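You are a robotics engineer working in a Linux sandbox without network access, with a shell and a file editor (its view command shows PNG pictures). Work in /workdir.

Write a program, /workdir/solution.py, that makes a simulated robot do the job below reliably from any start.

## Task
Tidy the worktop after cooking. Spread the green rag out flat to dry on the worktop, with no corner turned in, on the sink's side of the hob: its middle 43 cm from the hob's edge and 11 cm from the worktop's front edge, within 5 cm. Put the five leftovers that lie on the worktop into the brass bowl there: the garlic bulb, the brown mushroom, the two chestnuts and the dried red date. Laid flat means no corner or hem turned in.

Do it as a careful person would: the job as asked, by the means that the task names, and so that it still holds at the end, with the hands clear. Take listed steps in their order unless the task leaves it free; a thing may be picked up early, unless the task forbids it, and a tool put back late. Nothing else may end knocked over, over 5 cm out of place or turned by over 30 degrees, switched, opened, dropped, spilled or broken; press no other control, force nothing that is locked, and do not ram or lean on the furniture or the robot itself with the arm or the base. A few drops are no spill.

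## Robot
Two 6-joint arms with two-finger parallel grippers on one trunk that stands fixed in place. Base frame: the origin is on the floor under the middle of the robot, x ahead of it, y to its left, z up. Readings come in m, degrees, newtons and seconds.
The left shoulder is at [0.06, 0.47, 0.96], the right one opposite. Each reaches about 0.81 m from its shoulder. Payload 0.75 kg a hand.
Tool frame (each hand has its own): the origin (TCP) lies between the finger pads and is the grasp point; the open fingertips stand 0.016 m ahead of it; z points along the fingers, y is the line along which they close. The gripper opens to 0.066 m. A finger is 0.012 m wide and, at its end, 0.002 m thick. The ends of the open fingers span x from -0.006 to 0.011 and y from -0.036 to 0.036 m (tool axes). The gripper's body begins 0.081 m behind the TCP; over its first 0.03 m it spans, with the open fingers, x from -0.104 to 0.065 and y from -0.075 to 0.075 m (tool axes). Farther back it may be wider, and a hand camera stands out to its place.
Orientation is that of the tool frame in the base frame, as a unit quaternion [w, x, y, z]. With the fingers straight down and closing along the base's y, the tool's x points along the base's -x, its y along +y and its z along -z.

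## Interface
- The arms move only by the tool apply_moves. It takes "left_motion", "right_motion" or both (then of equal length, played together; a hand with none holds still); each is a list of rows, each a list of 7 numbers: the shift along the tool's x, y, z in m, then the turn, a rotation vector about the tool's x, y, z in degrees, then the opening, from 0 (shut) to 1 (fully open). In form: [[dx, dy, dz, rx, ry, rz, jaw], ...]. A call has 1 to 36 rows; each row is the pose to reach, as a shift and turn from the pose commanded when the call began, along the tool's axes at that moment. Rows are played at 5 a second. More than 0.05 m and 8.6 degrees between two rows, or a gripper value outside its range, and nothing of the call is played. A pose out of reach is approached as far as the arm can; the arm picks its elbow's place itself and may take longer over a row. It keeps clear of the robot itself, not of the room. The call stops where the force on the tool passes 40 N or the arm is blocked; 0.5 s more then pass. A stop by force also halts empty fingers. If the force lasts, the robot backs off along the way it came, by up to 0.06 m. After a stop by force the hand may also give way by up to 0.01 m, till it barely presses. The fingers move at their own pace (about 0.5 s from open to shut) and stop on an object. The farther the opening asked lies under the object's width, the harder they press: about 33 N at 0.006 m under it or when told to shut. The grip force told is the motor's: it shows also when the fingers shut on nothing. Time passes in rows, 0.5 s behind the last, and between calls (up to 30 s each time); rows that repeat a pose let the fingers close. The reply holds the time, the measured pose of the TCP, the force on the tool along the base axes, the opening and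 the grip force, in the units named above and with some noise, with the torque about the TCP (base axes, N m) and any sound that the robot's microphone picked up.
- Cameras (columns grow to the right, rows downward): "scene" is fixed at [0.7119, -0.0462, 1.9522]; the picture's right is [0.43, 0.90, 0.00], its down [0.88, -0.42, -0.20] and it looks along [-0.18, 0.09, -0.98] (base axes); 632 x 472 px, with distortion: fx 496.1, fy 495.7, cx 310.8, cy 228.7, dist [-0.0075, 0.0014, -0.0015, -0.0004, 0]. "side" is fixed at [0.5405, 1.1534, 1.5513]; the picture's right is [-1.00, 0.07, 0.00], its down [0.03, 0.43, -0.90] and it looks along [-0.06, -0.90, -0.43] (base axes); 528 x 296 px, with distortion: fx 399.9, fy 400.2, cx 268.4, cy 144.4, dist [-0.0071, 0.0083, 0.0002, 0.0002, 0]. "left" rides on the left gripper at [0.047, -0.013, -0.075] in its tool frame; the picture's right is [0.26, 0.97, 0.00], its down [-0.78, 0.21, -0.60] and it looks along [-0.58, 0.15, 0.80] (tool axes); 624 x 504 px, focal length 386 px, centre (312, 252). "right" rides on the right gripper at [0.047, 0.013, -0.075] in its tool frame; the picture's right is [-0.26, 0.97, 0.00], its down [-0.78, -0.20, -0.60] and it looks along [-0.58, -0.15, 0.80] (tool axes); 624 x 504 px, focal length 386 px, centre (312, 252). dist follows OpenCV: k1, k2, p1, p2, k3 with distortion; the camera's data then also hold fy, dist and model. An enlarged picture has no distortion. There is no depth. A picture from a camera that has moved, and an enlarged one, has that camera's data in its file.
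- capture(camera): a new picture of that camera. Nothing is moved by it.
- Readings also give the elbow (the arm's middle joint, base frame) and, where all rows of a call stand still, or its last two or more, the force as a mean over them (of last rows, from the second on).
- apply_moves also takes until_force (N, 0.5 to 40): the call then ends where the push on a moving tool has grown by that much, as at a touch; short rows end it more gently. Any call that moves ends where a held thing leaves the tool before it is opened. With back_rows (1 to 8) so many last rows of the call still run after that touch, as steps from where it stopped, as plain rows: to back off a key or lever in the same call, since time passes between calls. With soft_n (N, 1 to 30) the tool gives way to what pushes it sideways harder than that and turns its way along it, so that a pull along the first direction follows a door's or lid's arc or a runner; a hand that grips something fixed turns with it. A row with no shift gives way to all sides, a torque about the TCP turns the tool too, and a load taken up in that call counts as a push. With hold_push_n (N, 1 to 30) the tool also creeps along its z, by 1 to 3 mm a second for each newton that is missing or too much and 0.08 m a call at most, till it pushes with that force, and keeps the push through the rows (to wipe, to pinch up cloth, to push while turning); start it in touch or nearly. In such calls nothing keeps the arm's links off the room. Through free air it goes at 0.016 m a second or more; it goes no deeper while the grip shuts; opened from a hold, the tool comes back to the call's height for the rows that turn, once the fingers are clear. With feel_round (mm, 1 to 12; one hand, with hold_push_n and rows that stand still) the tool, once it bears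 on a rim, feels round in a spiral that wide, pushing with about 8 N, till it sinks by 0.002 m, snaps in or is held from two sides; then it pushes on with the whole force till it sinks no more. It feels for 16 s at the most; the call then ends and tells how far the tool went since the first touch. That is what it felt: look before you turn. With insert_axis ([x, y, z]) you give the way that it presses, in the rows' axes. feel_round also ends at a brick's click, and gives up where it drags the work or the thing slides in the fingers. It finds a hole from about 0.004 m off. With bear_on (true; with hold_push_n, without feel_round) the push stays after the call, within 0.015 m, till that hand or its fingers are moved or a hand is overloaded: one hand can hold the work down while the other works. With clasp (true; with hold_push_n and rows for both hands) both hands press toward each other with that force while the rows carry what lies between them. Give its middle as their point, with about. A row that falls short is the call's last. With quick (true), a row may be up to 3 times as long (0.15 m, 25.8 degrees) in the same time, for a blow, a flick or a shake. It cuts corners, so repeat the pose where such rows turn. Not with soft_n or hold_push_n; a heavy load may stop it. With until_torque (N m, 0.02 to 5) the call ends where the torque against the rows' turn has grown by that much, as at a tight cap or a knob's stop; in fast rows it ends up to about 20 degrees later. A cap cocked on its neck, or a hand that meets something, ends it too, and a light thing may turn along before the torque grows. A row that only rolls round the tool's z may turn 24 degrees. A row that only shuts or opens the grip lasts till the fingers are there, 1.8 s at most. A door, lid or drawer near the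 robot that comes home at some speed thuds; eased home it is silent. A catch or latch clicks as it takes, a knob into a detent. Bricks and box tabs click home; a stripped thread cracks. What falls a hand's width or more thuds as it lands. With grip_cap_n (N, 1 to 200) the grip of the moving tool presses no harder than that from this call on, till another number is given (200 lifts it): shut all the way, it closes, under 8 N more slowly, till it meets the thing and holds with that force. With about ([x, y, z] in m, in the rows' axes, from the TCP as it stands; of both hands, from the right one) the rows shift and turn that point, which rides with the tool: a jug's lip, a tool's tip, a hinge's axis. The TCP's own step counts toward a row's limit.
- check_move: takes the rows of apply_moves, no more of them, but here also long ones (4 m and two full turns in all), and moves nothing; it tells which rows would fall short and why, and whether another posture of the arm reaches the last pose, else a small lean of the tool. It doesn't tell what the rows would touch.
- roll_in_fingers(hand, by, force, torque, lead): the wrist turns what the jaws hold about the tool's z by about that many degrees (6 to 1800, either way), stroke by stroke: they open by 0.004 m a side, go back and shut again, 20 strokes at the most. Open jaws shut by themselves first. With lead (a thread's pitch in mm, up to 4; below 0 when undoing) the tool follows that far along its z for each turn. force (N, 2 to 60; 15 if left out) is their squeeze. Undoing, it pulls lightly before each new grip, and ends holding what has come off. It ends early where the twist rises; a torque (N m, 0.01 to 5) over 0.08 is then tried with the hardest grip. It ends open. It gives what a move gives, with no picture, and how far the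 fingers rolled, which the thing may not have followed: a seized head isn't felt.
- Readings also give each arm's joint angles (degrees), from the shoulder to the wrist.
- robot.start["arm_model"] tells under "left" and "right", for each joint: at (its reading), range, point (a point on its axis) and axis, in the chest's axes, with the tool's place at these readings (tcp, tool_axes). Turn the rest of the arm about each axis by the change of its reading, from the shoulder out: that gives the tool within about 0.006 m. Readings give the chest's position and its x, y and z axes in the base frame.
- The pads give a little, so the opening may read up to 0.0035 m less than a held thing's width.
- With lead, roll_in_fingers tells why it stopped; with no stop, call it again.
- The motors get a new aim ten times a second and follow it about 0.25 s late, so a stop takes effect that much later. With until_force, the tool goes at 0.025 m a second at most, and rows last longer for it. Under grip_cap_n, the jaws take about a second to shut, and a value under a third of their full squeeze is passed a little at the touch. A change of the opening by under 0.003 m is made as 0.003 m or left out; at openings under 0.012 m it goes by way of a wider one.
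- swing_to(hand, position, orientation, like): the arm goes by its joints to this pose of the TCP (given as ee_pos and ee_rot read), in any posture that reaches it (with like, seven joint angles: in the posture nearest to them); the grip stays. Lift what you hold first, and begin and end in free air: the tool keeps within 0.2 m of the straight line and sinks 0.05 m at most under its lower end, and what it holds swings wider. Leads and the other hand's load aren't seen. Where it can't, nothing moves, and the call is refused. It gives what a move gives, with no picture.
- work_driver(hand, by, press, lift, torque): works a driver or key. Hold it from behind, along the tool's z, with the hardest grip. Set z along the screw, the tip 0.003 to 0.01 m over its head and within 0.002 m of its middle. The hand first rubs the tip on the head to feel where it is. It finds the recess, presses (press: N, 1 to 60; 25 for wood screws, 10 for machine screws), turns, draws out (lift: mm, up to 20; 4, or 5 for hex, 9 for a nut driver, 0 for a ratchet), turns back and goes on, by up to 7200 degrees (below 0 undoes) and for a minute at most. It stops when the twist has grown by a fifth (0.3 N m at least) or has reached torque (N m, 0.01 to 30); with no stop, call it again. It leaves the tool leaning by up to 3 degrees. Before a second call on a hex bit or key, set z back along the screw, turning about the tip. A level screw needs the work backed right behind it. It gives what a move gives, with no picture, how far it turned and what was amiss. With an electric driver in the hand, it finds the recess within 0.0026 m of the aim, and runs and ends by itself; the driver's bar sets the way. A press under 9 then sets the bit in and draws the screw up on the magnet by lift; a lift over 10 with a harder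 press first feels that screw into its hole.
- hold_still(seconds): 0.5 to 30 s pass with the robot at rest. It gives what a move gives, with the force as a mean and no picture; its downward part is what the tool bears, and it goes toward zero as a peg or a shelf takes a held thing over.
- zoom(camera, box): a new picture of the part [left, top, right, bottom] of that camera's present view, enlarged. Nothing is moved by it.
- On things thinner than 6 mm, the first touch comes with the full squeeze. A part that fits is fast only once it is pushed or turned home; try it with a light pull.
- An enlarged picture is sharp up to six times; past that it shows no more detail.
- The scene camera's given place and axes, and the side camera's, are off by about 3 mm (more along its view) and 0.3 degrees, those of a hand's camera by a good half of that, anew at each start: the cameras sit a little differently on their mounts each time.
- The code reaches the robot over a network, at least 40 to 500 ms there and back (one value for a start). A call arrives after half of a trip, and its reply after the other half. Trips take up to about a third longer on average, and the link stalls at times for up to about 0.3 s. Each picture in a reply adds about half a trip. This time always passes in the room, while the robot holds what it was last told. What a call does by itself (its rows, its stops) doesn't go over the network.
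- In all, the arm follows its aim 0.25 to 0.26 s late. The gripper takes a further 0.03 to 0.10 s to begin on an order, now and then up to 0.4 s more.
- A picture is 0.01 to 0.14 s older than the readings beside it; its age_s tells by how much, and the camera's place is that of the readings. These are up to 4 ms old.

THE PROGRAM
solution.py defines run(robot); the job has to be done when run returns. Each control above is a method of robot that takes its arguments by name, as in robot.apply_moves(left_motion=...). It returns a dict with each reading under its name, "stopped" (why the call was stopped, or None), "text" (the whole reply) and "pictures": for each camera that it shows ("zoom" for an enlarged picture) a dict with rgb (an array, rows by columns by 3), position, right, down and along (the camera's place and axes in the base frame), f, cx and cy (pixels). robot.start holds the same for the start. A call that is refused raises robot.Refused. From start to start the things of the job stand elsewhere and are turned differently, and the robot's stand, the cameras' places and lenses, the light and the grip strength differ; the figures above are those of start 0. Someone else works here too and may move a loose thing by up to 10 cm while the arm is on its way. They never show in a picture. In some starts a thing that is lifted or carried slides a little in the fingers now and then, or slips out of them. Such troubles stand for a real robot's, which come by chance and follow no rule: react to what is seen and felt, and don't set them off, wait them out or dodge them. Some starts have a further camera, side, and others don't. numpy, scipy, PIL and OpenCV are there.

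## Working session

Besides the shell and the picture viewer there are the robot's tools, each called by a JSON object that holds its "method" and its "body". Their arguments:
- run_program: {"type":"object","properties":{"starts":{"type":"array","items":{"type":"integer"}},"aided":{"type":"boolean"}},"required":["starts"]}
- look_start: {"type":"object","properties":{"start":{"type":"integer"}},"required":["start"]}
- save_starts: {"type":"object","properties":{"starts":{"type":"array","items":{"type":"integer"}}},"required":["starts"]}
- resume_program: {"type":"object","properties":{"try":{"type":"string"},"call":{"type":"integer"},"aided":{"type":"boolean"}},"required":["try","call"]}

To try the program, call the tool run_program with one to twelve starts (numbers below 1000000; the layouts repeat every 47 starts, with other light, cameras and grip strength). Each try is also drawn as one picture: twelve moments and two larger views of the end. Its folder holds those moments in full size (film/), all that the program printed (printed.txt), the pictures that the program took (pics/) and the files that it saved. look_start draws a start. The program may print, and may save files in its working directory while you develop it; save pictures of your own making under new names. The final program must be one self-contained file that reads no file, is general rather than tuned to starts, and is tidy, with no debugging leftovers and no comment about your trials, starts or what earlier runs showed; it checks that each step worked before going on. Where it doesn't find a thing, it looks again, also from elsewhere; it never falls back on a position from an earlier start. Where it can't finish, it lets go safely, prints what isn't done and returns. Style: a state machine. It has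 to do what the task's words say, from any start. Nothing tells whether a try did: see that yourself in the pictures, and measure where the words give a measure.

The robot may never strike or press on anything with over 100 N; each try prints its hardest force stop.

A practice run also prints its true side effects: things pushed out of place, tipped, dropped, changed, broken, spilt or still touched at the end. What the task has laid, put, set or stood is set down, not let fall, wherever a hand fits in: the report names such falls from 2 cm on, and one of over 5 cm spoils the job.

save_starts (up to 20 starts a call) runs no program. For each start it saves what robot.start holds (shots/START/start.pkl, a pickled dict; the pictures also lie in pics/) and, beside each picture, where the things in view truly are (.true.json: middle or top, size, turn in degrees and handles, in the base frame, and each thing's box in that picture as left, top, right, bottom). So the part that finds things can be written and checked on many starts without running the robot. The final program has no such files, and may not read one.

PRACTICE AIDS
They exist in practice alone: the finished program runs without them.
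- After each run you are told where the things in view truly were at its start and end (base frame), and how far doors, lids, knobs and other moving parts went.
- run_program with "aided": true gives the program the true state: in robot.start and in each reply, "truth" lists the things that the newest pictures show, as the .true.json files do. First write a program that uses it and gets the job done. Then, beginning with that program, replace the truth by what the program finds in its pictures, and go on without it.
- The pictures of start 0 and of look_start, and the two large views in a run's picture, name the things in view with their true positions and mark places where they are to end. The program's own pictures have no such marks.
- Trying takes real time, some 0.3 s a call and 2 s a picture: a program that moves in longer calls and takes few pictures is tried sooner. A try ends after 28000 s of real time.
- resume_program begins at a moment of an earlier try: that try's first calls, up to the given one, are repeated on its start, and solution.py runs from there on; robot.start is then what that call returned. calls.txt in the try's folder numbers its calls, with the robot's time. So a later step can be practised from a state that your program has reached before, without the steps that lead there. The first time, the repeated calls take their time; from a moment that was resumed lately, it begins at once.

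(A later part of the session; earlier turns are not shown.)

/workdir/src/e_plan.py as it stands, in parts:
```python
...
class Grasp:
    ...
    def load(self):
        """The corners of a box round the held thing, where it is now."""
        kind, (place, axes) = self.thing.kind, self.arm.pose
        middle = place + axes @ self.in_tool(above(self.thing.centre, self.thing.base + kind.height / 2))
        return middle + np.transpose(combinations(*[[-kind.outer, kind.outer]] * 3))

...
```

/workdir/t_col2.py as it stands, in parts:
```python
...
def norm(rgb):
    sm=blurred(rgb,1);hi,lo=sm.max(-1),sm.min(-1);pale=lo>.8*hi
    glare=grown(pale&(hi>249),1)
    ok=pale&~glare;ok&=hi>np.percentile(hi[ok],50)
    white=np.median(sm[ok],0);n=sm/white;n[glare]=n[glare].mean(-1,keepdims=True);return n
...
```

{"method": "run_program", "body": {"starts": [8,31,15,34,42,43,49,1000,3,7,11,19], "aided": true}}

```text
start 8: the program ran to its end; ended at 455 s after 271 calls; force stops 5, the hardest at 40 N; side effects: none; picture: runs/009_start8/film.png
truly, at the start (base frame, m): green rag middle [0.56, 0.299, 0.881], its own corners [[0.495, 0.359, 0.881], [0.528, 0.216, 0.881], [0.625, 0.24, 0.881], [0.591, 0.381, 0.881]], 100% lying open; worktop top [0.64, -0.1, 0.88], turned -90.0 degrees; dried jujube middle [0.485, -0.275, 0.888], turned -90.0 degrees; brass bowl middle [0.515, -0.114, 0.908], turned -90.0 degrees; garlic bulb middle [0.57, -0.231, 0.898], turned -177.0 degrees; shiitake mushroom middle [0.618, 0.031, 0.897], turned 33.0 degrees; chestnut middle [0.485, 0.075, 0.89], turned -90.0 degrees; chestnut middle [0.485, 0.13, 0.89], turned -90.0 degrees
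truly, at the end (base frame, m): green rag middle [0.583, 0.263, 0.881], its own corners [[0.52, 0.325, 0.881], [0.549, 0.18, 0.881], [0.646, 0.2, 0.881], [0.616, 0.344, 0.881]], 100% lying open; worktop top [0.64, -0.1, 0.88], turned -90.0 degrees; dried jujube middle [0.497, -0.109, 0.892], turned -21.0 degrees; brass bowl middle [0.515, -0.114, 0.908], turned -90.0 degrees; garlic bulb middle [0.509, -0.11, 0.921], turned -120.0 degrees; shiitake mushroom middle [0.609, -0.018, 0.897], turned 34.0 degrees; chestnut middle [0.524, -0.106, 0.894], turned -97.0 degrees; chestnut middle [0.536, -0.121, 0.902], turned -113.0 degrees
truly, parts that move: top kitchen drawer slides from 0 (shut) to 400 (open) mm: 0 at the start, 0 to 0 on the way, 0 at the end; tap lever turns from 0 (shut) to 55 (open) degrees: 0 at the start, 0 to 0 on the way, 0 at the end
Stopped in place: stopped in row 4 (left hand): the force on the tool passed its limit at 40 N (the readings are from after the stop); the commanded pose is now the measured one
Stopped in carry: stopped in row 3 (left hand): the force on the tool passed its limit at 40 N (the readings are from after the stop); the commanded pose is now the measured one
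Stopped in carry: stopped in row 8 (right hand): the force on the tool passed its limit at 40 N (the readings are from after the stop); the commanded pose is now the measured one
Stopped in carry: stopped in row 3 (right hand): the force on the tool passed its limit at 40 N (the readings are from after the stop); the commanded pose is now the measured one
The fingers don't get down round the chestnut.
The fingers don't get down round the chestnut.
Stopped in carry: stopped in row 9 (left hand): the force on the tool passed its limit at 40 N (the readings are from after the stop); the commanded pose is now the measured one
The fingers don't get down round the mushroom.
The fingers don't get down round the mushroom.
The fingers don't get down round the mushroom.
Not done: a mushroom still lies on the worktop; the rag lies 17 cm from its place.

start 31: the program ran to its end; ended at 264 s after 174 calls; force stops 0; side effects: none; picture: runs/009_start31/film.png
truly, at the start (base frame, m): green rag middle [0.56, 0.299, 0.881], its own corners [[0.495, 0.359, 0.881], [0.528, 0.216, 0.881], [0.625, 0.239, 0.881], [0.591, 0.381, 0.881]], 100% lying open; worktop top [0.64, -0.1, 0.88], turned -90.0 degrees; dried jujube middle [0.485, -0.275, 0.888], turned -90.0 degrees; brass bowl middle [0.515, -0.114, 0.908], turned -90.0 degrees; garlic bulb middle [0.573, -0.227, 0.898], turned 155.0 degrees; shiitake mushroom middle [0.598, 0.003, 0.897], turned 15.0 degrees; chestnut middle [0.485, 0.075, 0.89], turned -90.0 degrees; chestnut middle [0.485, 0.13, 0.89], turned -90.0 degrees
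truly, at the end (base frame, m): green rag middle [0.577, 0.088, 0.881], its own corners [[0.52, 0.156, 0.881], [0.536, 0.008, 0.881], [0.634, 0.02, 0.881], [0.618, 0.165, 0.881]], 100% lying open; worktop top [0.64, -0.1, 0.88], turned -90.0 degrees; dried jujube middle [0.51, -0.129, 0.892], turned -45.0 degrees; brass bowl middle [0.515, -0.114, 0.908], turned -90.0 degrees; garlic bulb middle [0.503, -0.135, 0.916], turned -130.0 degrees; shiitake mushroom middle [0.502, -0.099, 0.911], turned 102.0 degrees; chestnut middle [0.533, -0.104, 0.894], turned -119.0 degrees; chestnut middle [0.534, -0.128, 0.896], turned -103.0 degrees
truly, parts that move: top kitchen drawer slides from 0 (shut) to 400 (open) mm: 0 at the start, 0 to 0 on the way, 0 at the end; tap lever turns from 0 (shut) to 55 (open) degrees: 0 at the start, 0 to 0 on the way, 0 at the end
The garlic isn't where it was.
The garlic isn't where it was.
Not done: a chestnut can't be found; a garlic can't be found.

start 15: the program ran to its end; ended at 215 s after 116 calls; force stops 0; side effects: none; picture: runs/009_start15/film.png
truly, at the start (base frame, m): green rag middle [0.56, 0.249, 0.881], its own corners [[0.495, 0.309, 0.881], [0.528, 0.166, 0.881], [0.625, 0.189, 0.881], [0.591, 0.331, 0.881]], 100% lying open; worktop top [0.64, -0.15, 0.88], turned -90.0 degrees; dried jujube middle [0.485, -0.325, 0.888], turned -90.0 degrees; brass bowl middle [0.515, -0.164, 0.908], turned -90.0 degrees; garlic bulb middle [0.615, -0.289, 0.898], turned 93.0 degrees; shiitake mushroom middle [0.577, -0.026, 0.897], turned 171.0 degrees; chestnut middle [0.485, 0.025, 0.89], turned -90.0 degrees; chestnut middle [0.485, 0.08, 0.89], turned -90.0 degrees
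truly, at the end (base frame, m): green rag middle [0.582, 0.041, 0.881], its own corners [[0.535, 0.116, 0.881], [0.53, -0.029, 0.881], [0.628, -0.035, 0.881], [0.633, 0.111, 0.881]], 100% lying open; worktop top [0.64, -0.15, 0.88], turned -90.0 degrees; brass bowl middle [0.515, -0.164, 0.908], turned -90.0 degrees; garlic bulb middle [0.5, -0.14, 0.916], turned 77.0 degrees; shiitake mushroom middle [0.502, -0.179, 0.912], turned -148.0 degrees; chestnut middle [0.531, -0.165, 0.894], turned -109.0 degrees; chestnut middle [0.537, -0.143, 0.905], turned -82.0 degrees
truly, parts that move: top kitchen drawer slides from 0 (shut) to 400 (open) mm: 0 at the start, 0 to 0 on the way, 0 at the end; tap lever turns from 0 (shut) to 55 (open) degrees: 0 at the start, 0 to 0 on the way, 0 at the end
The rag is laid out and the leftovers are in the bowl.

start 34: the program ran to its end; ended at 219 s after 116 calls; force stops 0; side effects: none; picture: runs/009_start34/film.png
truly, at the start (base frame, m): green rag middle [0.61, 0.249, 0.881], its own corners [[0.545, 0.309, 0.881], [0.578, 0.166, 0.881], [0.675, 0.19, 0.881], [0.641, 0.331, 0.881]], 100% lying open; worktop top [0.69, -0.15, 0.88], turned -90.0 degrees; dried jujube middle [0.535, -0.325, 0.888], turned -90.0 degrees; brass bowl middle [0.565, -0.164, 0.908], turned -90.0 degrees; garlic bulb middle [0.544, -0.257, 0.898], turned -90.0 degrees; shiitake mushroom middle [0.633, -0.007, 0.897], turned -3.0 degrees; chestnut middle [0.535, 0.025, 0.89], turned -90.0 degrees; chestnut middle [0.535, 0.08, 0.89], turned -90.0 degrees
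truly, at the end (base frame, m): green rag middle [0.632, 0.046, 0.881], its own corners [[0.572, 0.112, 0.881], [0.593, -0.035, 0.881], [0.691, -0.019, 0.881], [0.669, 0.125, 0.881]], 100% lying open; worktop top [0.69, -0.15, 0.88], turned -90.0 degrees; dried jujube middle [0.577, -0.182, 0.892], turned -71.0 degrees; brass bowl middle [0.565, -0.164, 0.908], turned -90.0 degrees; garlic bulb middle [0.574, -0.177, 0.924], turned -132.0 degrees; shiitake mushroom middle [0.547, -0.169, 0.913], turned 17.0 degrees; chestnut middle [0.578, -0.158, 0.894], turned -122.0 degrees; chestnut middle [0.59, -0.145, 0.907], turned -107.0 degrees
truly, parts that move: top kitchen drawer slides from 0 (shut) to 400 (open) mm: 0 at the start, 0 to 0 on the way, 0 at the end; tap lever turns from 0 (shut) to 55 (open) degrees: 0 at the start, 0 to 0 on the way, 0 at the end
The rag is laid out and the leftovers are in the bowl.

start 42: the program ran to its end; ended at 240 s after 134 calls; force stops 0; side effects: none; picture: runs/009_start42/film.png
truly, at the start (base frame, m): green rag middle [0.61, 0.299, 0.881], its own corners [[0.545, 0.359, 0.881], [0.578, 0.216, 0.881], [0.675, 0.239, 0.881], [0.641, 0.381, 0.881]], 100% lying open; worktop top [0.69, -0.1, 0.88], turned -90.0 degrees; dried jujube middle [0.535, -0.275, 0.888], turned -90.0 degrees; brass bowl middle [0.565, -0.114, 0.908], turned -90.0 degrees; garlic bulb middle [0.606, -0.301, 0.898], turned -58.0 degrees; shiitake mushroom middle [0.624, -0.009, 0.897], turned 87.0 degrees; chestnut middle [0.535, 0.075, 0.89], turned -90.0 degrees; chestnut middle [0.535, 0.13, 0.89], turned -90.0 degrees
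truly, at the end (base frame, m): green rag middle [0.633, 0.09, 0.881], its own corners [[0.583, 0.163, 0.881], [0.584, 0.015, 0.881], [0.684, 0.017, 0.881], [0.681, 0.163, 0.881]], 100% lying open; worktop top [0.69, -0.1, 0.88], turned -90.0 degrees; dried jujube middle [0.569, -0.092, 0.892], turned -94.0 degrees; brass bowl middle [0.567, -0.114, 0.908], turned -90.0 degrees; garlic bulb middle [0.544, -0.132, 0.933], turned -83.0 degrees; shiitake mushroom middle [0.551, -0.122, 0.904], turned 126.0 degrees; chestnut middle [0.588, -0.114, 0.894], turned -124.0 degrees; chestnut middle [0.568, -0.104, 0.908], turned -29.0 degrees
truly, parts that move: top kitchen drawer slides from 0 (shut) to 400 (open) mm: 0 at the start, 0 to 0 on the way, 0 at the end; tap lever turns from 0 (shut) to 55 (open) degrees: 0 at the start, 0 to 0 on the way, 0 at the end
The rag is laid out and the leftovers are in the bowl.

start 43: the program ran to its end; ended at 167 s after 101 calls; force stops 0; side effects: shiitake broken; picture: runs/009_start43/film.png
truly, at the start (base frame, m): green rag middle [0.56, 0.299, 0.881], its own corners [[0.495, 0.359, 0.881], [0.528, 0.216, 0.881], [0.625, 0.239, 0.881], [0.591, 0.381, 0.881]], 100% lying open; worktop top [0.64, -0.1, 0.88], turned -90.0 degrees; dried jujube middle [0.485, -0.275, 0.888], turned -90.0 degrees; brass bowl middle [0.515, -0.114, 0.908], turned -90.0 degrees; garlic bulb middle [0.556, -0.227, 0.898], turned 45.0 degrees; shiitake mushroom middle [0.626, -0.048, 0.897], turned -84.0 degrees; chestnut middle [0.485, 0.075, 0.89], turned -90.0 degrees; chestnut middle [0.485, 0.13, 0.89], turned -90.0 degrees
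truly, at the end (base frame, m): green rag middle [0.583, 0.084, 0.881], its own corners [[0.528, 0.154, 0.881], [0.538, 0.006, 0.881], [0.637, 0.014, 0.881], [0.626, 0.16, 0.881]], 100% lying open; worktop top [0.64, -0.1, 0.88], turned -90.0 degrees; dried jujube middle [0.518, -0.111, 0.892], turned -33.0 degrees; brass bowl middle [0.515, -0.114, 0.908], turned -90.0 degrees; garlic bulb middle [0.499, -0.135, 0.909], turned -156.0 degrees; shiitake mushroom middle [0.506, -0.103, 0.923], turned -57.0 degrees; chestnut middle [0.537, -0.102, 0.898], turned -95.0 degrees; chestnut middle [0.505, -0.088, 0.895], turned -160.0 degrees
truly, parts that move: tap lever turns from 0 (shut) to 55 (open) degrees: 0 at the start, 0 to 0 on the way, 0 at the end; top kitchen drawer slides from 0 (shut) to 400 (open) mm: 0 at the start, 0 to 0 on the way, 0 at the end
The rag is laid out and the leftovers are in the bowl.

start 49: the program ran to its end; ended at 228 s after 128 calls; force stops 0; side effects: none; picture: runs/009_start49/film.png
truly, at the start (base frame, m): green rag middle [0.56, 0.199, 0.881], its own corners [[0.495, 0.259, 0.881], [0.528, 0.116, 0.881], [0.625, 0.14, 0.881], [0.591, 0.281, 0.881]], 100% lying open; worktop top [0.64, -0.2, 0.88], turned -90.0 degrees; dried jujube middle [0.485, -0.375, 0.888], turned -90.0 degrees; brass bowl middle [0.515, -0.214, 0.908], turned -90.0 degrees; garlic bulb middle [0.585, -0.322, 0.898], turned 3.0 degrees; shiitake mushroom middle [0.641, -0.094, 0.897], turned -73.0 degrees; chestnut middle [0.485, -0.025, 0.89], turned -90.0 degrees; chestnut middle [0.485, 0.03, 0.89], turned -90.0 degrees
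truly, at the end (base frame, m): green rag middle [0.583, -0.01, 0.881], its own corners [[0.533, 0.063, 0.881], [0.535, -0.085, 0.881], [0.633, -0.083, 0.881], [0.631, 0.063, 0.881]], 100% lying open; worktop top [0.64, -0.2, 0.88], turned -90.0 degrees; dried jujube middle [0.506, -0.232, 0.892], turned -86.0 degrees; brass bowl middle [0.516, -0.214, 0.908], turned -90.0 degrees; garlic bulb middle [0.494, -0.21, 0.912], turned 72.0 degrees; shiitake mushroom middle [0.533, -0.197, 0.921], turned -80.0 degrees; chestnut middle [0.521, -0.202, 0.894], turned -91.0 degrees; chestnut middle [0.534, -0.227, 0.895], turned -154.0 degrees
truly, parts that move: top kitchen drawer slides from 0 (shut) to 400 (open) mm: 0 at the start, 0 to 0 on the way, 0 at the end; tap lever turns from 0 (shut) to 55 (open) degrees: 0 at the start, 0 to 0 on the way, 0 at the end
The rag is laid out and the leftovers are in the bowl.

start 1000: the program ran to its end; ended at 220 s after 118 calls; force stops 0; side effects: none; picture: runs/009_start1000/film.png
truly, at the start (base frame, m): green rag middle [0.61, 0.249, 0.881], its own corners [[0.545, 0.309, 0.881], [0.578, 0.166, 0.881], [0.675, 0.19, 0.881], [0.641, 0.331, 0.881]], 100% lying open; worktop top [0.69, -0.15, 0.88], turned -90.0 degrees; dried jujube middle [0.535, -0.325, 0.888], turned -90.0 degrees; brass bowl middle [0.565, -0.164, 0.908], turned -90.0 degrees; garlic bulb middle [0.593, -0.28, 0.898], turned 96.0 degrees; shiitake mushroom middle [0.609, 0.029, 0.897], turned -45.0 degrees; chestnut middle [0.535, 0.025, 0.89], turned -90.0 degrees; chestnut middle [0.535, 0.08, 0.89], turned -90.0 degrees
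truly, at the end (base frame, m): green rag middle [0.629, 0.041, 0.881], its own corners [[0.578, 0.113, 0.881], [0.581, -0.035, 0.881], [0.68, -0.031, 0.881], [0.676, 0.114, 0.881]], 100% lying open; worktop top [0.69, -0.15, 0.88], turned -90.0 degrees; dried jujube middle [0.564, -0.154, 0.892], turned -45.0 degrees; brass bowl middle [0.567, -0.163, 0.908], turned -90.0 degrees; garlic bulb middle [0.567, -0.135, 0.917], turned 36.0 degrees; shiitake mushroom middle [0.548, -0.173, 0.916], turned -25.0 degrees; chestnut middle [0.588, -0.15, 0.896], turned -78.0 degrees; chestnut middle [0.579, -0.177, 0.894], turned -116.0 degrees
truly, parts that move: top kitchen drawer slides from 0 (shut) to 400 (open) mm: 0 at the start, 0 to 0 on the way, 0 at the end; tap lever turns from 0 (shut) to 55 (open) degrees: 0 at the start, 0 to 0 on the way, 0 at the end
The rag is laid out and the leftovers are in the bowl.

start 3: the program ran to its end; ended at 189 s after 119 calls; force stops 0; side effects: none; picture: runs/009_start3/film.png
truly, at the start (base frame, m): green rag middle [0.56, 0.299, 0.881], its own corners [[0.495, 0.359, 0.881], [0.528, 0.216, 0.881], [0.625, 0.239, 0.881], [0.591, 0.381, 0.881]], 100% lying open; worktop top [0.64, -0.1, 0.88], turned -90.0 degrees; dried jujube middle [0.485, -0.275, 0.888], turned -90.0 degrees; brass bowl middle [0.515, -0.114, 0.908], turned -90.0 degrees; garlic bulb middle [0.583, -0.234, 0.898], turned 153.0 degrees; shiitake mushroom middle [0.605, 0.024, 0.897], turned 68.0 degrees; chestnut middle [0.485, 0.075, 0.89], turned -90.0 degrees; chestnut middle [0.485, 0.13, 0.89], turned -90.0 degrees
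truly, at the end (base frame, m): green rag middle [0.585, 0.095, 0.881], its own corners [[0.536, 0.169, 0.881], [0.535, 0.021, 0.881], [0.634, 0.022, 0.881], [0.634, 0.168, 0.881]], 100% lying open; worktop top [0.64, -0.1, 0.88], turned -90.0 degrees; brass bowl middle [0.515, -0.114, 0.908], turned -90.0 degrees; garlic bulb middle [0.494, -0.129, 0.914], turned 166.0 degrees; shiitake mushroom middle [0.523, -0.094, 0.919], turned 113.0 degrees; chestnut middle [0.534, -0.106, 0.894], turned -91.0 degrees; chestnut middle [0.493, -0.099, 0.898], turned -113.0 degrees
truly, parts that move: top kitchen drawer slides from 0 (shut) to 400 (open) mm: 0 at the start, 0 to 0 on the way, 0 at the end; tap lever turns from 0 (shut) to 55 (open) degrees: 0 at the start, 0 to 0 on the way, 0 at the end
The rag is laid out and the leftovers are in the bowl.

start 7: the program ran to its end; ended at 248 s after 127 calls; force stops 0; side effects: chestnut was let fall 2 cm into its place; picture: runs/009_start7/film.png
truly, at the start (base frame, m): green rag middle [0.56, 0.299, 0.881], its own corners [[0.495, 0.359, 0.881], [0.528, 0.216, 0.881], [0.625, 0.24, 0.881], [0.591, 0.381, 0.881]], 100% lying open; worktop top [0.64, -0.1, 0.88], turned -90.0 degrees; dried jujube middle [0.485, -0.275, 0.888], turned -90.0 degrees; brass bowl middle [0.515, -0.114, 0.908], turned -90.0 degrees; garlic bulb middle [0.578, -0.307, 0.898], turned 159.0 degrees; shiitake mushroom middle [0.545, 0.031, 0.897], turned -88.0 degrees; chestnut middle [0.485, 0.075, 0.89], turned -90.0 degrees; chestnut middle [0.485, 0.13, 0.89], turned -90.0 degrees
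truly, at the end (base frame, m): green rag middle [0.579, 0.101, 0.881], its own corners [[0.522, 0.169, 0.881], [0.537, 0.022, 0.881], [0.635, 0.032, 0.881], [0.619, 0.178, 0.881]], 100% lying open; worktop top [0.64, -0.1, 0.88], turned -90.0 degrees; dried jujube middle [0.515, -0.096, 0.892], turned -54.0 degrees; brass bowl middle [0.515, -0.114, 0.908], turned -90.0 degrees; garlic bulb middle [0.517, -0.09, 0.918], turned -100.0 degrees; shiitake mushroom middle [0.491, -0.112, 0.918], turned -84.0 degrees; chestnut middle [0.507, -0.127, 0.894], turned -101.0 degrees; chestnut middle [0.534, -0.114, 0.894], turned -100.0 degrees
truly, parts that move: top kitchen drawer slides from 0 (shut) to 400 (open) mm: 0 at the start, 0 to 0 on the way, 0 at the end; tap lever turns from 0 (shut) to 55 (open) degrees: 0 at the start, 0 to 0 on the way, 0 at the end; front ring knob turns from 0 (shut) to 150 (open) degrees: 0 at the start, 0 to 0 on the way, 0 at the end
The fingers don't get down round the garlic.
The rag is laid out and the leftovers are in the bowl.

start 11: the program ran to its end; ended at 211 s after 117 calls; force stops 0; side effects: none; picture: runs/009_start11/film.png
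truly, at the start (base frame, m): green rag middle [0.56, 0.299, 0.881], its own corners [[0.495, 0.359, 0.881], [0.528, 0.216, 0.881], [0.625, 0.239, 0.881], [0.591, 0.381, 0.881]], 100% lying open; worktop top [0.64, -0.1, 0.88], turned -90.0 degrees; dried jujube middle [0.485, -0.275, 0.888], turned -90.0 degrees; brass bowl middle [0.515, -0.114, 0.908], turned -90.0 degrees; garlic bulb middle [0.587, -0.296, 0.898], turned 123.0 degrees; shiitake mushroom middle [0.585, 0.08, 0.897], turned -160.0 degrees; chestnut middle [0.485, 0.075, 0.89], turned -90.0 degrees; chestnut middle [0.485, 0.13, 0.89], turned -90.0 degrees
truly, at the end (base frame, m): green rag middle [0.581, 0.096, 0.881], its own corners [[0.527, 0.167, 0.881], [0.537, 0.018, 0.881], [0.636, 0.027, 0.881], [0.625, 0.173, 0.881]], 100% lying open; worktop top [0.64, -0.1, 0.88], turned -90.0 degrees; dried jujube middle [0.509, -0.127, 0.892], turned -26.0 degrees; brass bowl middle [0.518, -0.113, 0.908], turned -89.0 degrees; garlic bulb middle [0.518, -0.09, 0.92], turned 103.0 degrees; shiitake mushroom middle [0.53, -0.13, 0.914], turned -126.0 degrees; chestnut middle [0.528, -0.099, 0.894], turned -102.0 degrees; chestnut middle [0.501, -0.105, 0.897], turned -128.0 degrees
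truly, parts that move: top kitchen drawer slides from 0 (shut) to 400 (open) mm: 0 at the start, 0 to 0 on the way, 0 at the end; tap lever turns from 0 (shut) to 55 (open) degrees: 0 at the start, 0 to 0 on the way, 0 at the end
The rag is laid out and the leftovers are in the bowl.

start 19: the program ran to its end; ended at 187 s after 116 calls; force stops 0; side effects: shiitake broken; picture: runs/009_start19/film.png
truly, at the start (base frame, m): green rag middle [0.56, 0.299, 0.881], its own corners [[0.495, 0.359, 0.881], [0.528, 0.216, 0.881], [0.625, 0.24, 0.881], [0.591, 0.381, 0.881]], 100% lying open; worktop top [0.64, -0.1, 0.88], turned -90.0 degrees; dried jujube middle [0.485, -0.275, 0.888], turned -90.0 degrees; brass bowl middle [0.515, -0.114, 0.908], turned -90.0 degrees; garlic bulb middle [0.592, -0.256, 0.898], turned -142.0 degrees; shiitake mushroom middle [0.58, 0.059, 0.897], turned 140.0 degrees; chestnut middle [0.485, 0.075, 0.89], turned -90.0 degrees; chestnut middle [0.485, 0.13, 0.89], turned -90.0 degrees
truly, at the end (base frame, m): green rag middle [0.584, 0.09, 0.881], its own corners [[0.533, 0.162, 0.881], [0.536, 0.015, 0.881], [0.635, 0.018, 0.881], [0.631, 0.164, 0.881]], 100% lying open; worktop top [0.64, -0.1, 0.88], turned -90.0 degrees; brass bowl middle [0.515, -0.114, 0.908], turned -90.0 degrees; garlic bulb middle [0.49, -0.113, 0.918], turned -131.0 degrees; shiitake mushroom middle [0.517, -0.135, 0.911], turned 130.0 degrees; chestnut middle [0.536, -0.113, 0.894], turned -140.0 degrees; chestnut middle [0.513, -0.091, 0.899], turned -163.0 degrees
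truly, parts that move: top kitchen drawer slides from 0 (shut) to 400 (open) mm: 0 at the start, 0 to 0 on the way, 0 at the end; tap lever turns from 0 (shut) to 55 (open) degrees: 0 at the start, 0 to 0 on the way, 0 at the end
The rag is laid out and the leftovers are in the bowl.
```

```bash
cd /workdir; for s in 8 31 15 34 42 43 49 1000 3 7 11 19; do echo "== $s"; awk '/^PLAN/{p=($2=="mushroom")} p&&/^PLAN/{print "  ",$3,$4,"tilt",$12,$13,$14} p&&/^grip.* 0.0 t/{print "     grip", $7,$8} ' runs/009_start$s/debug.txt | tr '\n' ' ' | cut -c1-250; echo; done
```

```text
== 8
   left worktop tilt 48 width 0.012      grip 0.0092 10.8    left bowl tilt tilt 48 width      grip 0.0092 11.8    left bowl tilt tilt 56 width    left bowl tilt tilt 52 width    left bowl tilt tilt 56 width 

== 31
   left worktop tilt 44 width 0.012      grip 0.0091 15.0    right bowl tilt tilt 40 width      grip 0.0095 15.5 

== 15
   right worktop tilt tilt 40 width      grip 0.0093 14.8    right bowl tilt tilt 12 width      grip 0.009 16.8 

== 34
   right worktop tilt tilt 52 width      grip 0.0097 10.7    right bowl tilt tilt 12 width      grip 0.0099 14.0 

== 42
   left worktop tilt tilt 48 width      grip 0.0091 13.8    right bowl tilt tilt 44 width      grip 0.0095 15.8 

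== 43
   right bowl tilt tilt 44 width      grip 0.0086 15.2 

== 49
   right worktop tilt tilt 40 width      grip 0.0099 11.4    right bowl tilt tilt 0 width      grip 0.0099 11.3 

== 1000
   right worktop tilt 48 width 0.012      grip 0.0099 12.8    right bowl tilt tilt 12 width      grip 0.0102 10.6 

== 3
   left worktop tilt 44 width 0.012      grip 0.0102 11.2    right bowl tilt tilt 36 width      grip 0.0094 13.6 

== 7
   right worktop tilt 40 width 0.012      grip 0.009 15.5    right bowl tilt tilt 8 width      grip 0.0088 17.4 

== 11
   left worktop tilt 32 width 0.012      grip 0.0094 11.8    right bowl tilt tilt 40 width      grip 0.0095 13.3 

== 19
   left worktop tilt 32 width 0.012      grip 0.0092 12.9    right bowl tilt tilt 36 width      grip 0.0085 16.3 
```

```bash
cd /workdir && for s in 43 19; do echo "== $s"; grep -v '^   locate\|^  \[\|^STATE\|^SURVEY\|^  options' runs/009_start$s/debug.txt | awk '/^PLAN/{p=($2=="mushroom"||$2=="garlic")} p' | sed 's/ways.*J3/J3/' | cut -c1-260 | grep -v "^look\|^still"; done | head -75; python3 - <<'E'
import pickle
for s in (43,19):
    log=pickle.load(open(f'/workdir/runs/009_start{s}/log.pkl','rb'))
    for i,(n,k,r) in enumerate(log):
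        for l in r.get('text','').split('\n'):
            if 'sound' in l or 'heard' in l or 'crack' in l: print(s,i,r.get('t'),l[:200])
E
```

```text
== 43
PLAN mushroom right bowl at [ 0.616 -0.05   0.915] yaw 31 tilt 44 width 0.012 open 0.036 cost 3.2 5.5 release [ 0.516 -0.1    0.938] tilt 24.0
move right 15 t 118.3 miss mm [0.1 0.7 4.2] J3 56.0 minJ5 40.0 F [-18.9, -14.4, -3.2] jaw 0.0358 0.1
move right 8 t 121.1 miss mm [-0.6  0.7  2.5] J3 52.0 minJ5 36.0 F [-19.7, -16.0, 0.1] jaw 0.0358 0.1
move right 4 t 122.5 miss mm [0.2 1.8 1.3] J3 50.0 minJ5 36.0 F [-22.6, -16.8, -0.9] jaw 0.0358 0.0
settle miss [0.2 1.7 1.3]
grip right 0.0 t 125.4 jaw 0.0086 15.2
move right 14 t 128.8 miss mm [-0.6  0.1  2.1] J3 60.0 minJ5 38.0 F [-0.6, -0.2, -8.8] jaw 0.0086 14.8
move right 7 t 131.3 miss mm [0.8 0.4 4. ] J3 65.0 minJ5 57.0 F [6.3, 5.6, 9.2] jaw 0.0086 15.1
move right 4 t 132.7 miss mm [-1.1  2.9  8.2] J3 66.0 minJ5 56.0 F [6.4, 6.4, 12.8] jaw 0.0086 14.6
move right 3 t 133.9 miss mm [-1.1  2.4  7.9] J3 66.0 minJ5 56.0 F [-6.7, -3.3, 3.6] jaw 0.0086 14.9
settle miss [-1.1  2.4  7.9]
grip right 0.0246 t 135.3 jaw 0.0246 0.1
move right 6 t 137.2 miss mm [-1.4 -0.1  2.2] J3 63.0 minJ5 58.0 F [-0.9, 1.8, -8.1] jaw 0.0246 0.1
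move right 13 t 140.4 miss mm [-1.2 -0.6 -1.4] J3 100.0 minJ5 62.0 F [10.5, 10.0, 4.5] jaw 0.0246 0.2
TRUTH [('rag', 0.583, 0.084, 0.881, 1.0), ('jujube', 0.51, -0.121, 0.892, 0), ('bowl', 0.515, -0.114, 0.908, 0), ('bulb', 0.556, -0.227, 0.898, 10), ('mushroom', 0.505, -0.116, 0.919, 10), ('chestnut', 0.535, -0.11, 0.895, 38), ('chestnut', 0.49, -0.103, 0.895
PLAN garlic right bowl at [ 0.555 -0.235  0.899] yaw -34 tilt 4 width 0.05 open 0.066 cost 0.6 4.2 release [ 0.499 -0.124  0.941] tilt 8.0
move right 13 t 145.2 miss mm [-0.2 -0.4  4.6] J3 44.0 minJ5 84.0 F [-26.3, -13.9, -8.0] jaw 0.0659 0.1
move right 8 t 147.8 miss mm [-0.5  0.4 -1.8] J3 54.0 minJ5 81.0 F [5.5, 2.4, 7.3] jaw 0.0659 0.0
move right 4 t 149.2 miss mm [-0.5  0.3  0.2] J3 56.0 minJ5 79.0 F [5.5, 3.2, 5.7] jaw 0.0659 0.1
settle miss [-0.5  0.3  0.2]
grip right 0.0 t 152.1 jaw 0.0422 9.8
move right 18 t 156.3 miss mm [-0.7  0.7  3.3] J3 51.0 minJ5 81.0 F [-1.3, -0.9, -9.3] jaw 0.0422 9.5
move right 4 t 158.2 miss mm [-0.6 -0.2  3.2] J3 53.0 minJ5 79.0 F [3.7, 1.5, 6.8] jaw 0.0422 9.8
move right 4 t 160.1 miss mm [ 1.3 -0.2  2.5] J3 55.0 minJ5 78.0 F [13.7, 9.3, 14.5] jaw 0.0406 9.6
settle miss [ 1.3 -0.2  2.5]
grip right 0.0582 t 161.6 jaw 0.0586 0.0
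move right 6 t 163.4 miss mm [-0.7  0.1  4.1] J3 49.0 minJ5 79.0 F [-18.7, -15.4, -6.3] jaw 0.0586 0.1
move right 13 t 166.6 miss mm [-0.2 -1.  -1.5] J3 100.0 minJ5 81.0 F [10.6, 9.3, 4.4] jaw 0.0586 0.0
TRUTH [('rag', 0.583, 0.084, 0.881, 1.0), ('jujube', 0.518, -0.111, 0.892, 0), ('bowl', 0.515, -0.114, 0.908, 0), ('bulb', 0.499, -0.135, 0.909, 108), ('mushroom', 0.506, -0.103, 0.923, 54), ('chestnut', 0.537, -0.102, 0.898, 60), ('chestnut', 0.505, -0.088, 0
rag corner gaps [2.  2.1 4.  4.2] [0.103 0.15 ]
== 19
PLAN mushroom left worktop at [0.575 0.062 0.916] yaw -38 tilt 32 width 0.012 open 0.036 cost 0.9 4.3 release [ 0.5   -0.01   0.916] tilt 32.0
move left 14 t 11.8 miss mm [ 1.  -0.5  4.1] J3 52.0 minJ5 56.0 F [-20.1, 14.7, -4.8] jaw 0.036 0.1
move left 8 t 14.4 miss mm [-0.6  0.4  0.5] J3 54.0 minJ5 50.0 F [-18.8, 13.4, -0.7] jaw 0.036 0.1
move left 4 t 15.8 miss mm [1.6 0.4 2.1] J3 53.0 minJ5 49.0 F [-7.7, 6.2, 2.6] jaw 0.036 0.1
settle miss [1.6 0.4 2.1]
grip left 0.0 t 18.8 jaw 0.0092 12.9
move left 10 t 21.4 miss mm [-1.1  0.6  1.3] J3 55.0 minJ5 50.0 F [13.7, -14.8, -1.4] jaw 0.0092 12.6
move left 3 t 23.0 miss mm [-0.2 -1.1  2.9] J3 55.0 minJ5 49.0 F [-16.0, 17.3, -0.8] jaw 0.0092 12.9
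move left 4 t 24.4 miss mm [-0.3 -1.   1.7] J3 57.0 minJ5 48.0 F [-10.6, 11.8, 0.0] jaw 0.0092 12.3
settle miss [-0.3 -1.1  1.6]
grip left 0.0252 t 26.0 jaw 0.025 0.1
move left 7 t 28.0 miss mm [0.  0.2 2.8] J3 53.0 minJ5 48.0 F [1.2, 0.1, -8.3] jaw 0.025 0.1
move left 14 t 31.4 miss mm [-1.5  0.6 -1.5] J3 101.0 minJ5 56.0 F [9.6, -9.4, 4.5] jaw 0.025 0.0
TRUTH [('rag', 0.56, 0.299, 0.881, 1.0), ('jujube', 0.485, -0.275, 0.888, 0), ('bowl', 0.515, -0.114, 0.908, 0), ('bulb', 0.592, -0.256, 0.898, 10), ('mushroom', 0.503, -0.012, 0.897, 0), ('chestnut', 0.485, 0.075, 0.89, 0), ('chestnut', 0.485, 0.13, 0.89, 0)]
PLAN mushroom right bowl at [ 0.496 -0.012  0.916] yaw 4 tilt 36 width 0.012 open 0.03 cost 1.7 3.9 release [ 0.521 -0.134  0.938] tilt 24.0
move right 14 t 140.6 miss mm [-0.6  0.4  4.3] J3 50.0 minJ5 65.0 F [-14.0, -24.3, -5.9] jaw 0.0301 0.1
move right 8 t 143.2 miss mm [-0.7  1.3  1.2] J3 53.0 minJ5 59.0 F [0.4, 0.5, 5.4] jaw 0.0301 0.1
move right 4 t 144.6 miss mm [ 0.2 -0.1  1.1] J3 53.0 minJ5 58.0 F [3.5, 4.9, 6.2] jaw 0.0301 0.1
settle miss [ 0.2 -0.   1.1]
grip right 0.0 t 147.6 jaw 0.0085 16.3
move right 15 t 151.2 miss mm [-0.2 -0.4  1.2] J3 69.0 minJ5 57.0 F [-2.0, -0.7, -10.0] jaw 0.0083 15.7
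move right 6 t 153.3 miss mm [-0.1  1.   1.6] J3 72.0 minJ5 53.0 F [3.9, 2.3, 7.3] jaw 0.0083 16.4
move right 4 t 154.7 miss mm [-1.2  0.4  0.1] J3 74.0 minJ5 52.0 F [3.4, 2.7, 6.3] jaw 0.0083 15.7
settle miss [-1.1  0.4  0. ]
grip right 0.0245 t 156.1 jaw 0.0241 0.0
move right 6 t 157.8 miss mm [-0.8  0.2 -0.8] J3 71.0 minJ5 53.0 F [-0.4, -2.0, -10.6] jaw 0.0241 0.1
move right 13 t 161.0 miss mm [ 0.4 -1.2 -1.3] J3 100.0 minJ5 60.0 F [10.3, 10.0, 6.0] jaw 0.0241 0.1
TRUTH [('rag', 0.584, 0.09, 0.881, 1.0), ('jujube', 0.503, -0.113, 0.892, 0), ('bowl', 0.515, -0.114, 0.908, 0), ('bulb', 0.592, -0.256, 0.898, 10), ('mushroom', 0.516, -0.134, 0.91, 29), ('chestnut', 0.534, -0.114, 0.894, 0), ('chestnut', 0.513, -0.091, 0.899
PLAN garlic right bowl at [ 0.595 -0.254  0.899] yaw -14 tilt 12 width 0.047 open 0.066 cost 0.4 3.9 release [ 0.495 -0.113  0.939] tilt 8.0
move right 14 t 165.7 miss mm [-0.2 -0.2  2.9] J3 47.0 minJ5 77.0 F [-27.0, -13.3, -8.1] jaw 0.0661 0.0
move right 8 t 168.2 miss mm [0.4 1.5 0.8] J3 56.0 minJ5 71.0 F [4.5, 2.7, 7.7] jaw 0.0661 0.2
move right 4 t 169.6 miss mm [-0.9  0.7  1.9] J3 57.0 minJ5 69.0 F [3.0, 2.8, 9.0] jaw 0.0659 0.0
settle miss [-0.9  0.7  1.9]
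grip right 0.0 t 173.0 jaw 0.043 9.6
move right 16 t 176.8 miss mm [0.3 0.4 4.2] J3 45.0 minJ5 71.0 F [-24.0, -22.4, -8.8] jaw 0.043 9.9
move right 5 t 178.7 miss mm [0.4 1.1 0.9] J3 50.0 minJ5 82.0 F [25.2, 22.3, 4.5] jaw 0.043 9.4
move right 3 t 179.9 miss mm [-1.1  0.9  2.6] J3 51.0 minJ5 80.0 F [4.8, 4.0, 5.9] jaw 0.043 9.2
settle miss [-1.1  0.9  2.6]
grip right 0.059 t 181.3 jaw 0.059 0.0
move right 6 t 183.1 miss mm [0.8 0.  1. ] J3 43.0 minJ5 82.0 F [1.9, 1.1, 2.4] jaw 0.059 0.0
move right 13 t 186.5 miss mm [ 0.5 -0.9 -2.3] J3 101.0 minJ5 81.0 F [10.0, 9.8, 5.4] jaw 0.059 0.0
TRUTH [('rag', 0.584, 0.09, 0.881, 1.0), ('jujube', 0.501, -0.112, 0.892, 0), ('bowl', 0.515, -0.114, 0.908, 0), ('bulb', 0.49, -0.113, 0.918, 33), ('mushroom', 0.517, -0.135, 0.911, 27), ('chestnut', 0.536, -0.113, 0.894, 11), ('chestnut', 0.513, -0.091, 0.89
rag corner gaps [2.2 1.5 3.6 4.2] [0.101 0.149]
```

```bash
cd /workdir && grep -v '^   locate\|^  \[\|^SURVEY\|^still\|^TRUTH' runs/009_start8/debug.txt | sed 's/travel/tr/; s/excess/ex/; s/ jaw.*//; s/| TEXT.*left_wrist_force/ .. lwf/; s/; left_wrist_torque.*//' | cut -c1-215 | head -48
```

```text
STATE begin
move left 9 t 2.4 miss mm [-0.3 -0.7 -2.1] ways [-1 -1  1  0 -1 -1] tr [-10.4 -22.   34.4   0.3 -12.9 -40.1] ex [ 0.04 -0.02 -0.38 -0.07  0.44 -0.31] J3 101.0 minJ5 93.0 F [9.5, -13.0, 7.7]
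move right 10 t 5.1 miss mm [ 1.2 -0.4 -2.7] ways [-1 -1  1 -1 -1 -1] tr [-10.6 -24.5  37.9  -0.3 -14.1 -40.6] ex [ 0.08  0.01 -0.53  0.2   0.64 -0.01] J3 101.0 minJ5 93.0 F [8.9, 12.6, 8.3]
STATE find_worktop
STATE survey
look left [0.2414 0.2503 1.08  ] surprise mm [-8.1 -0.2  2.3] deg [ 1.4 -0.4 -1.3]
look right [ 0.2443 -0.2474  1.0757] surprise mm [-6.8  2.8 -1.5] deg [-1.9 -0.6  2.6]
STATE decide
STATE pick
PLAN mushroom left worktop at [0.608 0.036 0.915] yaw -44 tilt 48 width 0.012 open 0.036 cost 2.1 10.0 release [ 0.591 -0.021  0.915] tilt 48.0
move left 15 t 12.9 miss mm [-0.3 -1.   2.2] ways [-1  1 -1  1 -1 -1] tr [-12.8  51.8 -40.5   9.6 -57.7 -35.2] ex [ 0.02  0.04  0.32 -0.16 -0.28 -0.05] J3 60.0 minJ5 34.0 F [-20.2, 13.8, -1.3]
look left [0.5882 0.0617 0.9764] surprise mm [-0.4  5.4 -3.6] deg [-0.7 -0.1  0.2]
move left 8 t 15.7 miss mm [ 0.2 -0.7  2.1] ways [ 1  1 -1  1 -1 -1] tr [ 0.7  9.3 -7.8  0.5 -1.4  0.1] ex [-0.12  0.07  0.43 -0.21 -0.27  0.11] J3 53.0 minJ5 33.0 F [-21.7, 16.5, 1.1]
move left 4 t 17.1 miss mm [1.3 0.2 1.5] ways [ 1  1 -1  1 -1 -1] tr [ 0.1  2.1 -1.7 -0.7 -0.4  0.2] ex [-0.18  0.01  0.71  0.46 -0.19 -0.27] J3 51.0 minJ5 33.0 F [-23.3, 18.7, -1.1]
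settle miss [1.2 0.1 1.5]
grip left 0.0 t 19.4
STATE carry
move left 7 t 21.5 miss mm [ 2.7 -1.   7.2] ways [ 1  1 -1 -1 -1  1] tr [  5.8   8.  -18.5 -10.2   9.5  13.8] ex [ 0.04 -0.36  1.73 -0.22 -0.57  0.25] J3 32.0 minJ5 35.0 F [8.4, -8.4, 5.1]
STATE place
look left [ 0.5957 -0.0214  0.9341] surprise mm [0.8 0.1 0.4] deg [-0.   0.1  0. ]
STOPPED stopped in row 4 (left hand): the force on the tool passed its limit at 40 N (the readings are from after the stop); the commanded pose is now the measured one  .. lwf: [-18.8, 17.3, -4.9] 
STATE recover
STATE carry
STOPPED stopped in row 3 (left hand): the force on the tool passed its limit at 40 N (the readings are from after the stop); the commanded pose is now the measured one  .. lwf: [-24.3, 21.5, -1.2] 
STATE recover
move left 2 t 25.5 miss mm [ 0.4 -0.2 -0.9] ways [-1 -1  1  1 -1 -1] tr [ 0.   0.2 -0.3 -0.2  0.1  0.1] ex [ 0.1   2.85 -0.31  0.27  0.36 -0.03] J3 37.0 minJ5 39.0 F [-25.3, 22.8, -1.8]
move left 3 t 26.8 miss mm [ 1.  -0.5  2.6] ways [-1 -1  1  1 -1 -1] tr [ 0.  -0.1  1.  -0.  -1.4  0. ] ex [ 0.09  2.99  0.16  0.28  0.3  -0.2 ] J3 38.0 minJ5 38.0 F [-5.2, 6.1, 2.9]
move left 3 t 28.1 miss mm [ 1.5 -0.6  5.5] ways [-1  1  1  1 -1 -1] tr [ 0.   0.1  0.6 -0.3 -0.8  0.1] ex [ 0.07  0.06  0.43  0.59  0.15 -0.27] J3 39.0 minJ5 37.0 F [10.2, -8.5, 5.1]
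move left 4 t 29.5 miss mm [ 1.1 -1.6  8.1] ways [-1  1  1  1 -1 -1] tr [ 0.1  0.1  0.6  0.2 -0.9 -0.3] ex [ 0.01  0.18  0.54  0.47  0.13 -0.1 ] J3 40.0 minJ5 36.0 F [8.1, -6.8, 5.8]
grip left 0.0242 t 31.6
STATE withdraw
move left 7 t 33.7 miss mm [-1.3 -1.1  8. ] ways [-1 -1 -1  1  1 -1] tr [ 0.  -6.6  4.5  0.6  1.1  0.1] ex [ 0.01  1.02 -0.85  0.03  0.9   0.01] J3 44.0 minJ5 37.0 F [9.8, -8.6, -5.1]
move left 16 t 37.5 miss mm [-2.2  1.2 -2. ] ways [ 1 -1  1  1  1  1] tr [  7.4 -60.5  56.3  -2.7  54.7  22.5] ex [-0.43  1.05 -1.43  0.21  1.31 -0.58] J3 100.0 minJ5 38.0 F [10.6, -9.7, 4.2]
STATE survey
STATE decide
STATE slide_rag
PLAN slide left [0.555 0.27  0.902] [0.572 0.061 0.902] tilt 32.0
move left 13 t 42.6 miss mm [-0.5 -2.2  0.5] ways [-1  1 -1  1 -1 -1] tr [-27.   27.1  -5.9   2.2 -53.1 -21.9] ex [-0.13  0.31 -0.68 -0.44  1.21  0.29] J3 94.0 minJ5 40.0 F [-15.1, 4.2, -0.7]
look left [0.5347 0.2762 0.9685] surprise mm [-3.  -0.4 -0.7] deg [ 0.1 -0.  -0. ]
move left 8 t 45.3 miss mm [ 2.5 -1.3  4.9] ways [-1  1 -1 -1 -1  1] tr [-0.1  7.4 -1.2  0.1 -5.9 -0. ] ex [-0.07  0.37  0.   -0.52  0.38  0.16] J3 93.0 minJ5 33.0 F [-12.8, 5.0, 2.5]
move left 7 t 47.4 miss mm [ 2.3 -0.8  7.3] ways [-1  1  1 -1 -1  1] tr [-0.   1.8  1.2  0.1 -3.7 -0.4] ex [-0.07  1.01 -0.1  -0.83  1.04  0.56] J3 94.0 minJ5 30.0 F [3.6, -1.6, 9.8]
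press miss [ 2.3 -0.7 -1.6]
move left 28 t 53.7 miss mm [ 1.1 -1.2 10. ] ways [ 1  1 -1 -1  1  1] tr [ 17.2  24.  -43.6  -4.3  19.5   7.4] ex [-0.06  1.   -0.46  0.19  0.75 -0.59] J3 51.0 minJ5 30.0 F [-24.5, 19.0, -2.5]
slide miss [ 1.1 -1.2  1. ]
STATE withdraw
move left 8 t 55.9 miss mm [ 0.6 -1.   6. ] ways [ 1 -1 -1  1  1 -1] tr [ 0.1 -5.  -4.5  0.1  8.5 -0.4] ex [-0.14  0.61 -0.26 -0.01  0.66  0.06] J3 46.0 minJ5 50.0 F [-0.9, 1.8, -9.6]
move left 15 t 59.6 miss mm [-0.6  0.5 -2.7] ways [ 1 -1  1  1  1  1] tr [  9.4 -54.9  53.2   1.4  35.   14.7] ex [-0.19  0.77 -1.27  0.18  1.45  0.02] J3 100.0 minJ5 58.0 F [11.3, -11.1, 4.2]
STATE survey
```

```bash
cd /workdir && python3 - <<'E'
import re,glob,numpy as np
rows=[]
for f in glob.glob('runs/009_*/debug.txt'):
    for l in open(f):
        m=re.match(r'move (\w+) .*J3 ([\d.-]+) minJ5 ([\d.-]+) F \[(.*?)\]',l)
        if m: rows.append((float(m[2]),float(m[3]),np.linalg.norm([float(x) for x in m[4].split(',')]),f.split('/')[1]))
a=np.array([r[:3] for r in rows])
for lo in range(10,70,5):
    k=(a[:,0]>=lo)&(a[:,0]<lo+5)
    if k.any(): print(lo,k.sum(),'F med/90/max',np.percentile(a[k,2],[50,90,100]).round(0))
print('minJ5',np.sort(a[:,1])[:10])
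for s in sorted(set(r[3] for r in rows)): print(s,max(r[2] for r in rows if r[3]==s).round(0),min(r[0] for r in rows if r[3]==s),end=' | ')
E
```

```text
25 4 F med/90/max [21. 28. 30.]
30 16 F med/90/max [30. 36. 38.]
35 31 F med/90/max [33. 36. 39.]
40 59 F med/90/max [25. 34. 38.]
45 110 F med/90/max [13. 31. 36.]
50 129 F med/90/max [14. 30. 34.]
55 86 F med/90/max [11. 27. 28.]
60 63 F med/90/max [ 9. 23. 28.]
65 36 F med/90/max [ 9. 15. 25.]
minJ5 [13. 14. 15. 15. 15. 15. 17. 17. 17. 18.]
009_start1000 32.0 28.0 | 009_start11 33.0 44.0 | 009_start15 30.0 49.0 | 009_start19 36.0 41.0 | 009_start3 39.0 30.0 | 009_start31 34.0 29.0 | 009_start34 35.0 41.0 | 009_start42 38.0 32.0 | 009_start43 32.0 40.0 | 009_start49 29.0 46.0 | 009_start7 31.0 44.0 | 009_start8 38.0 31.0 | 
```

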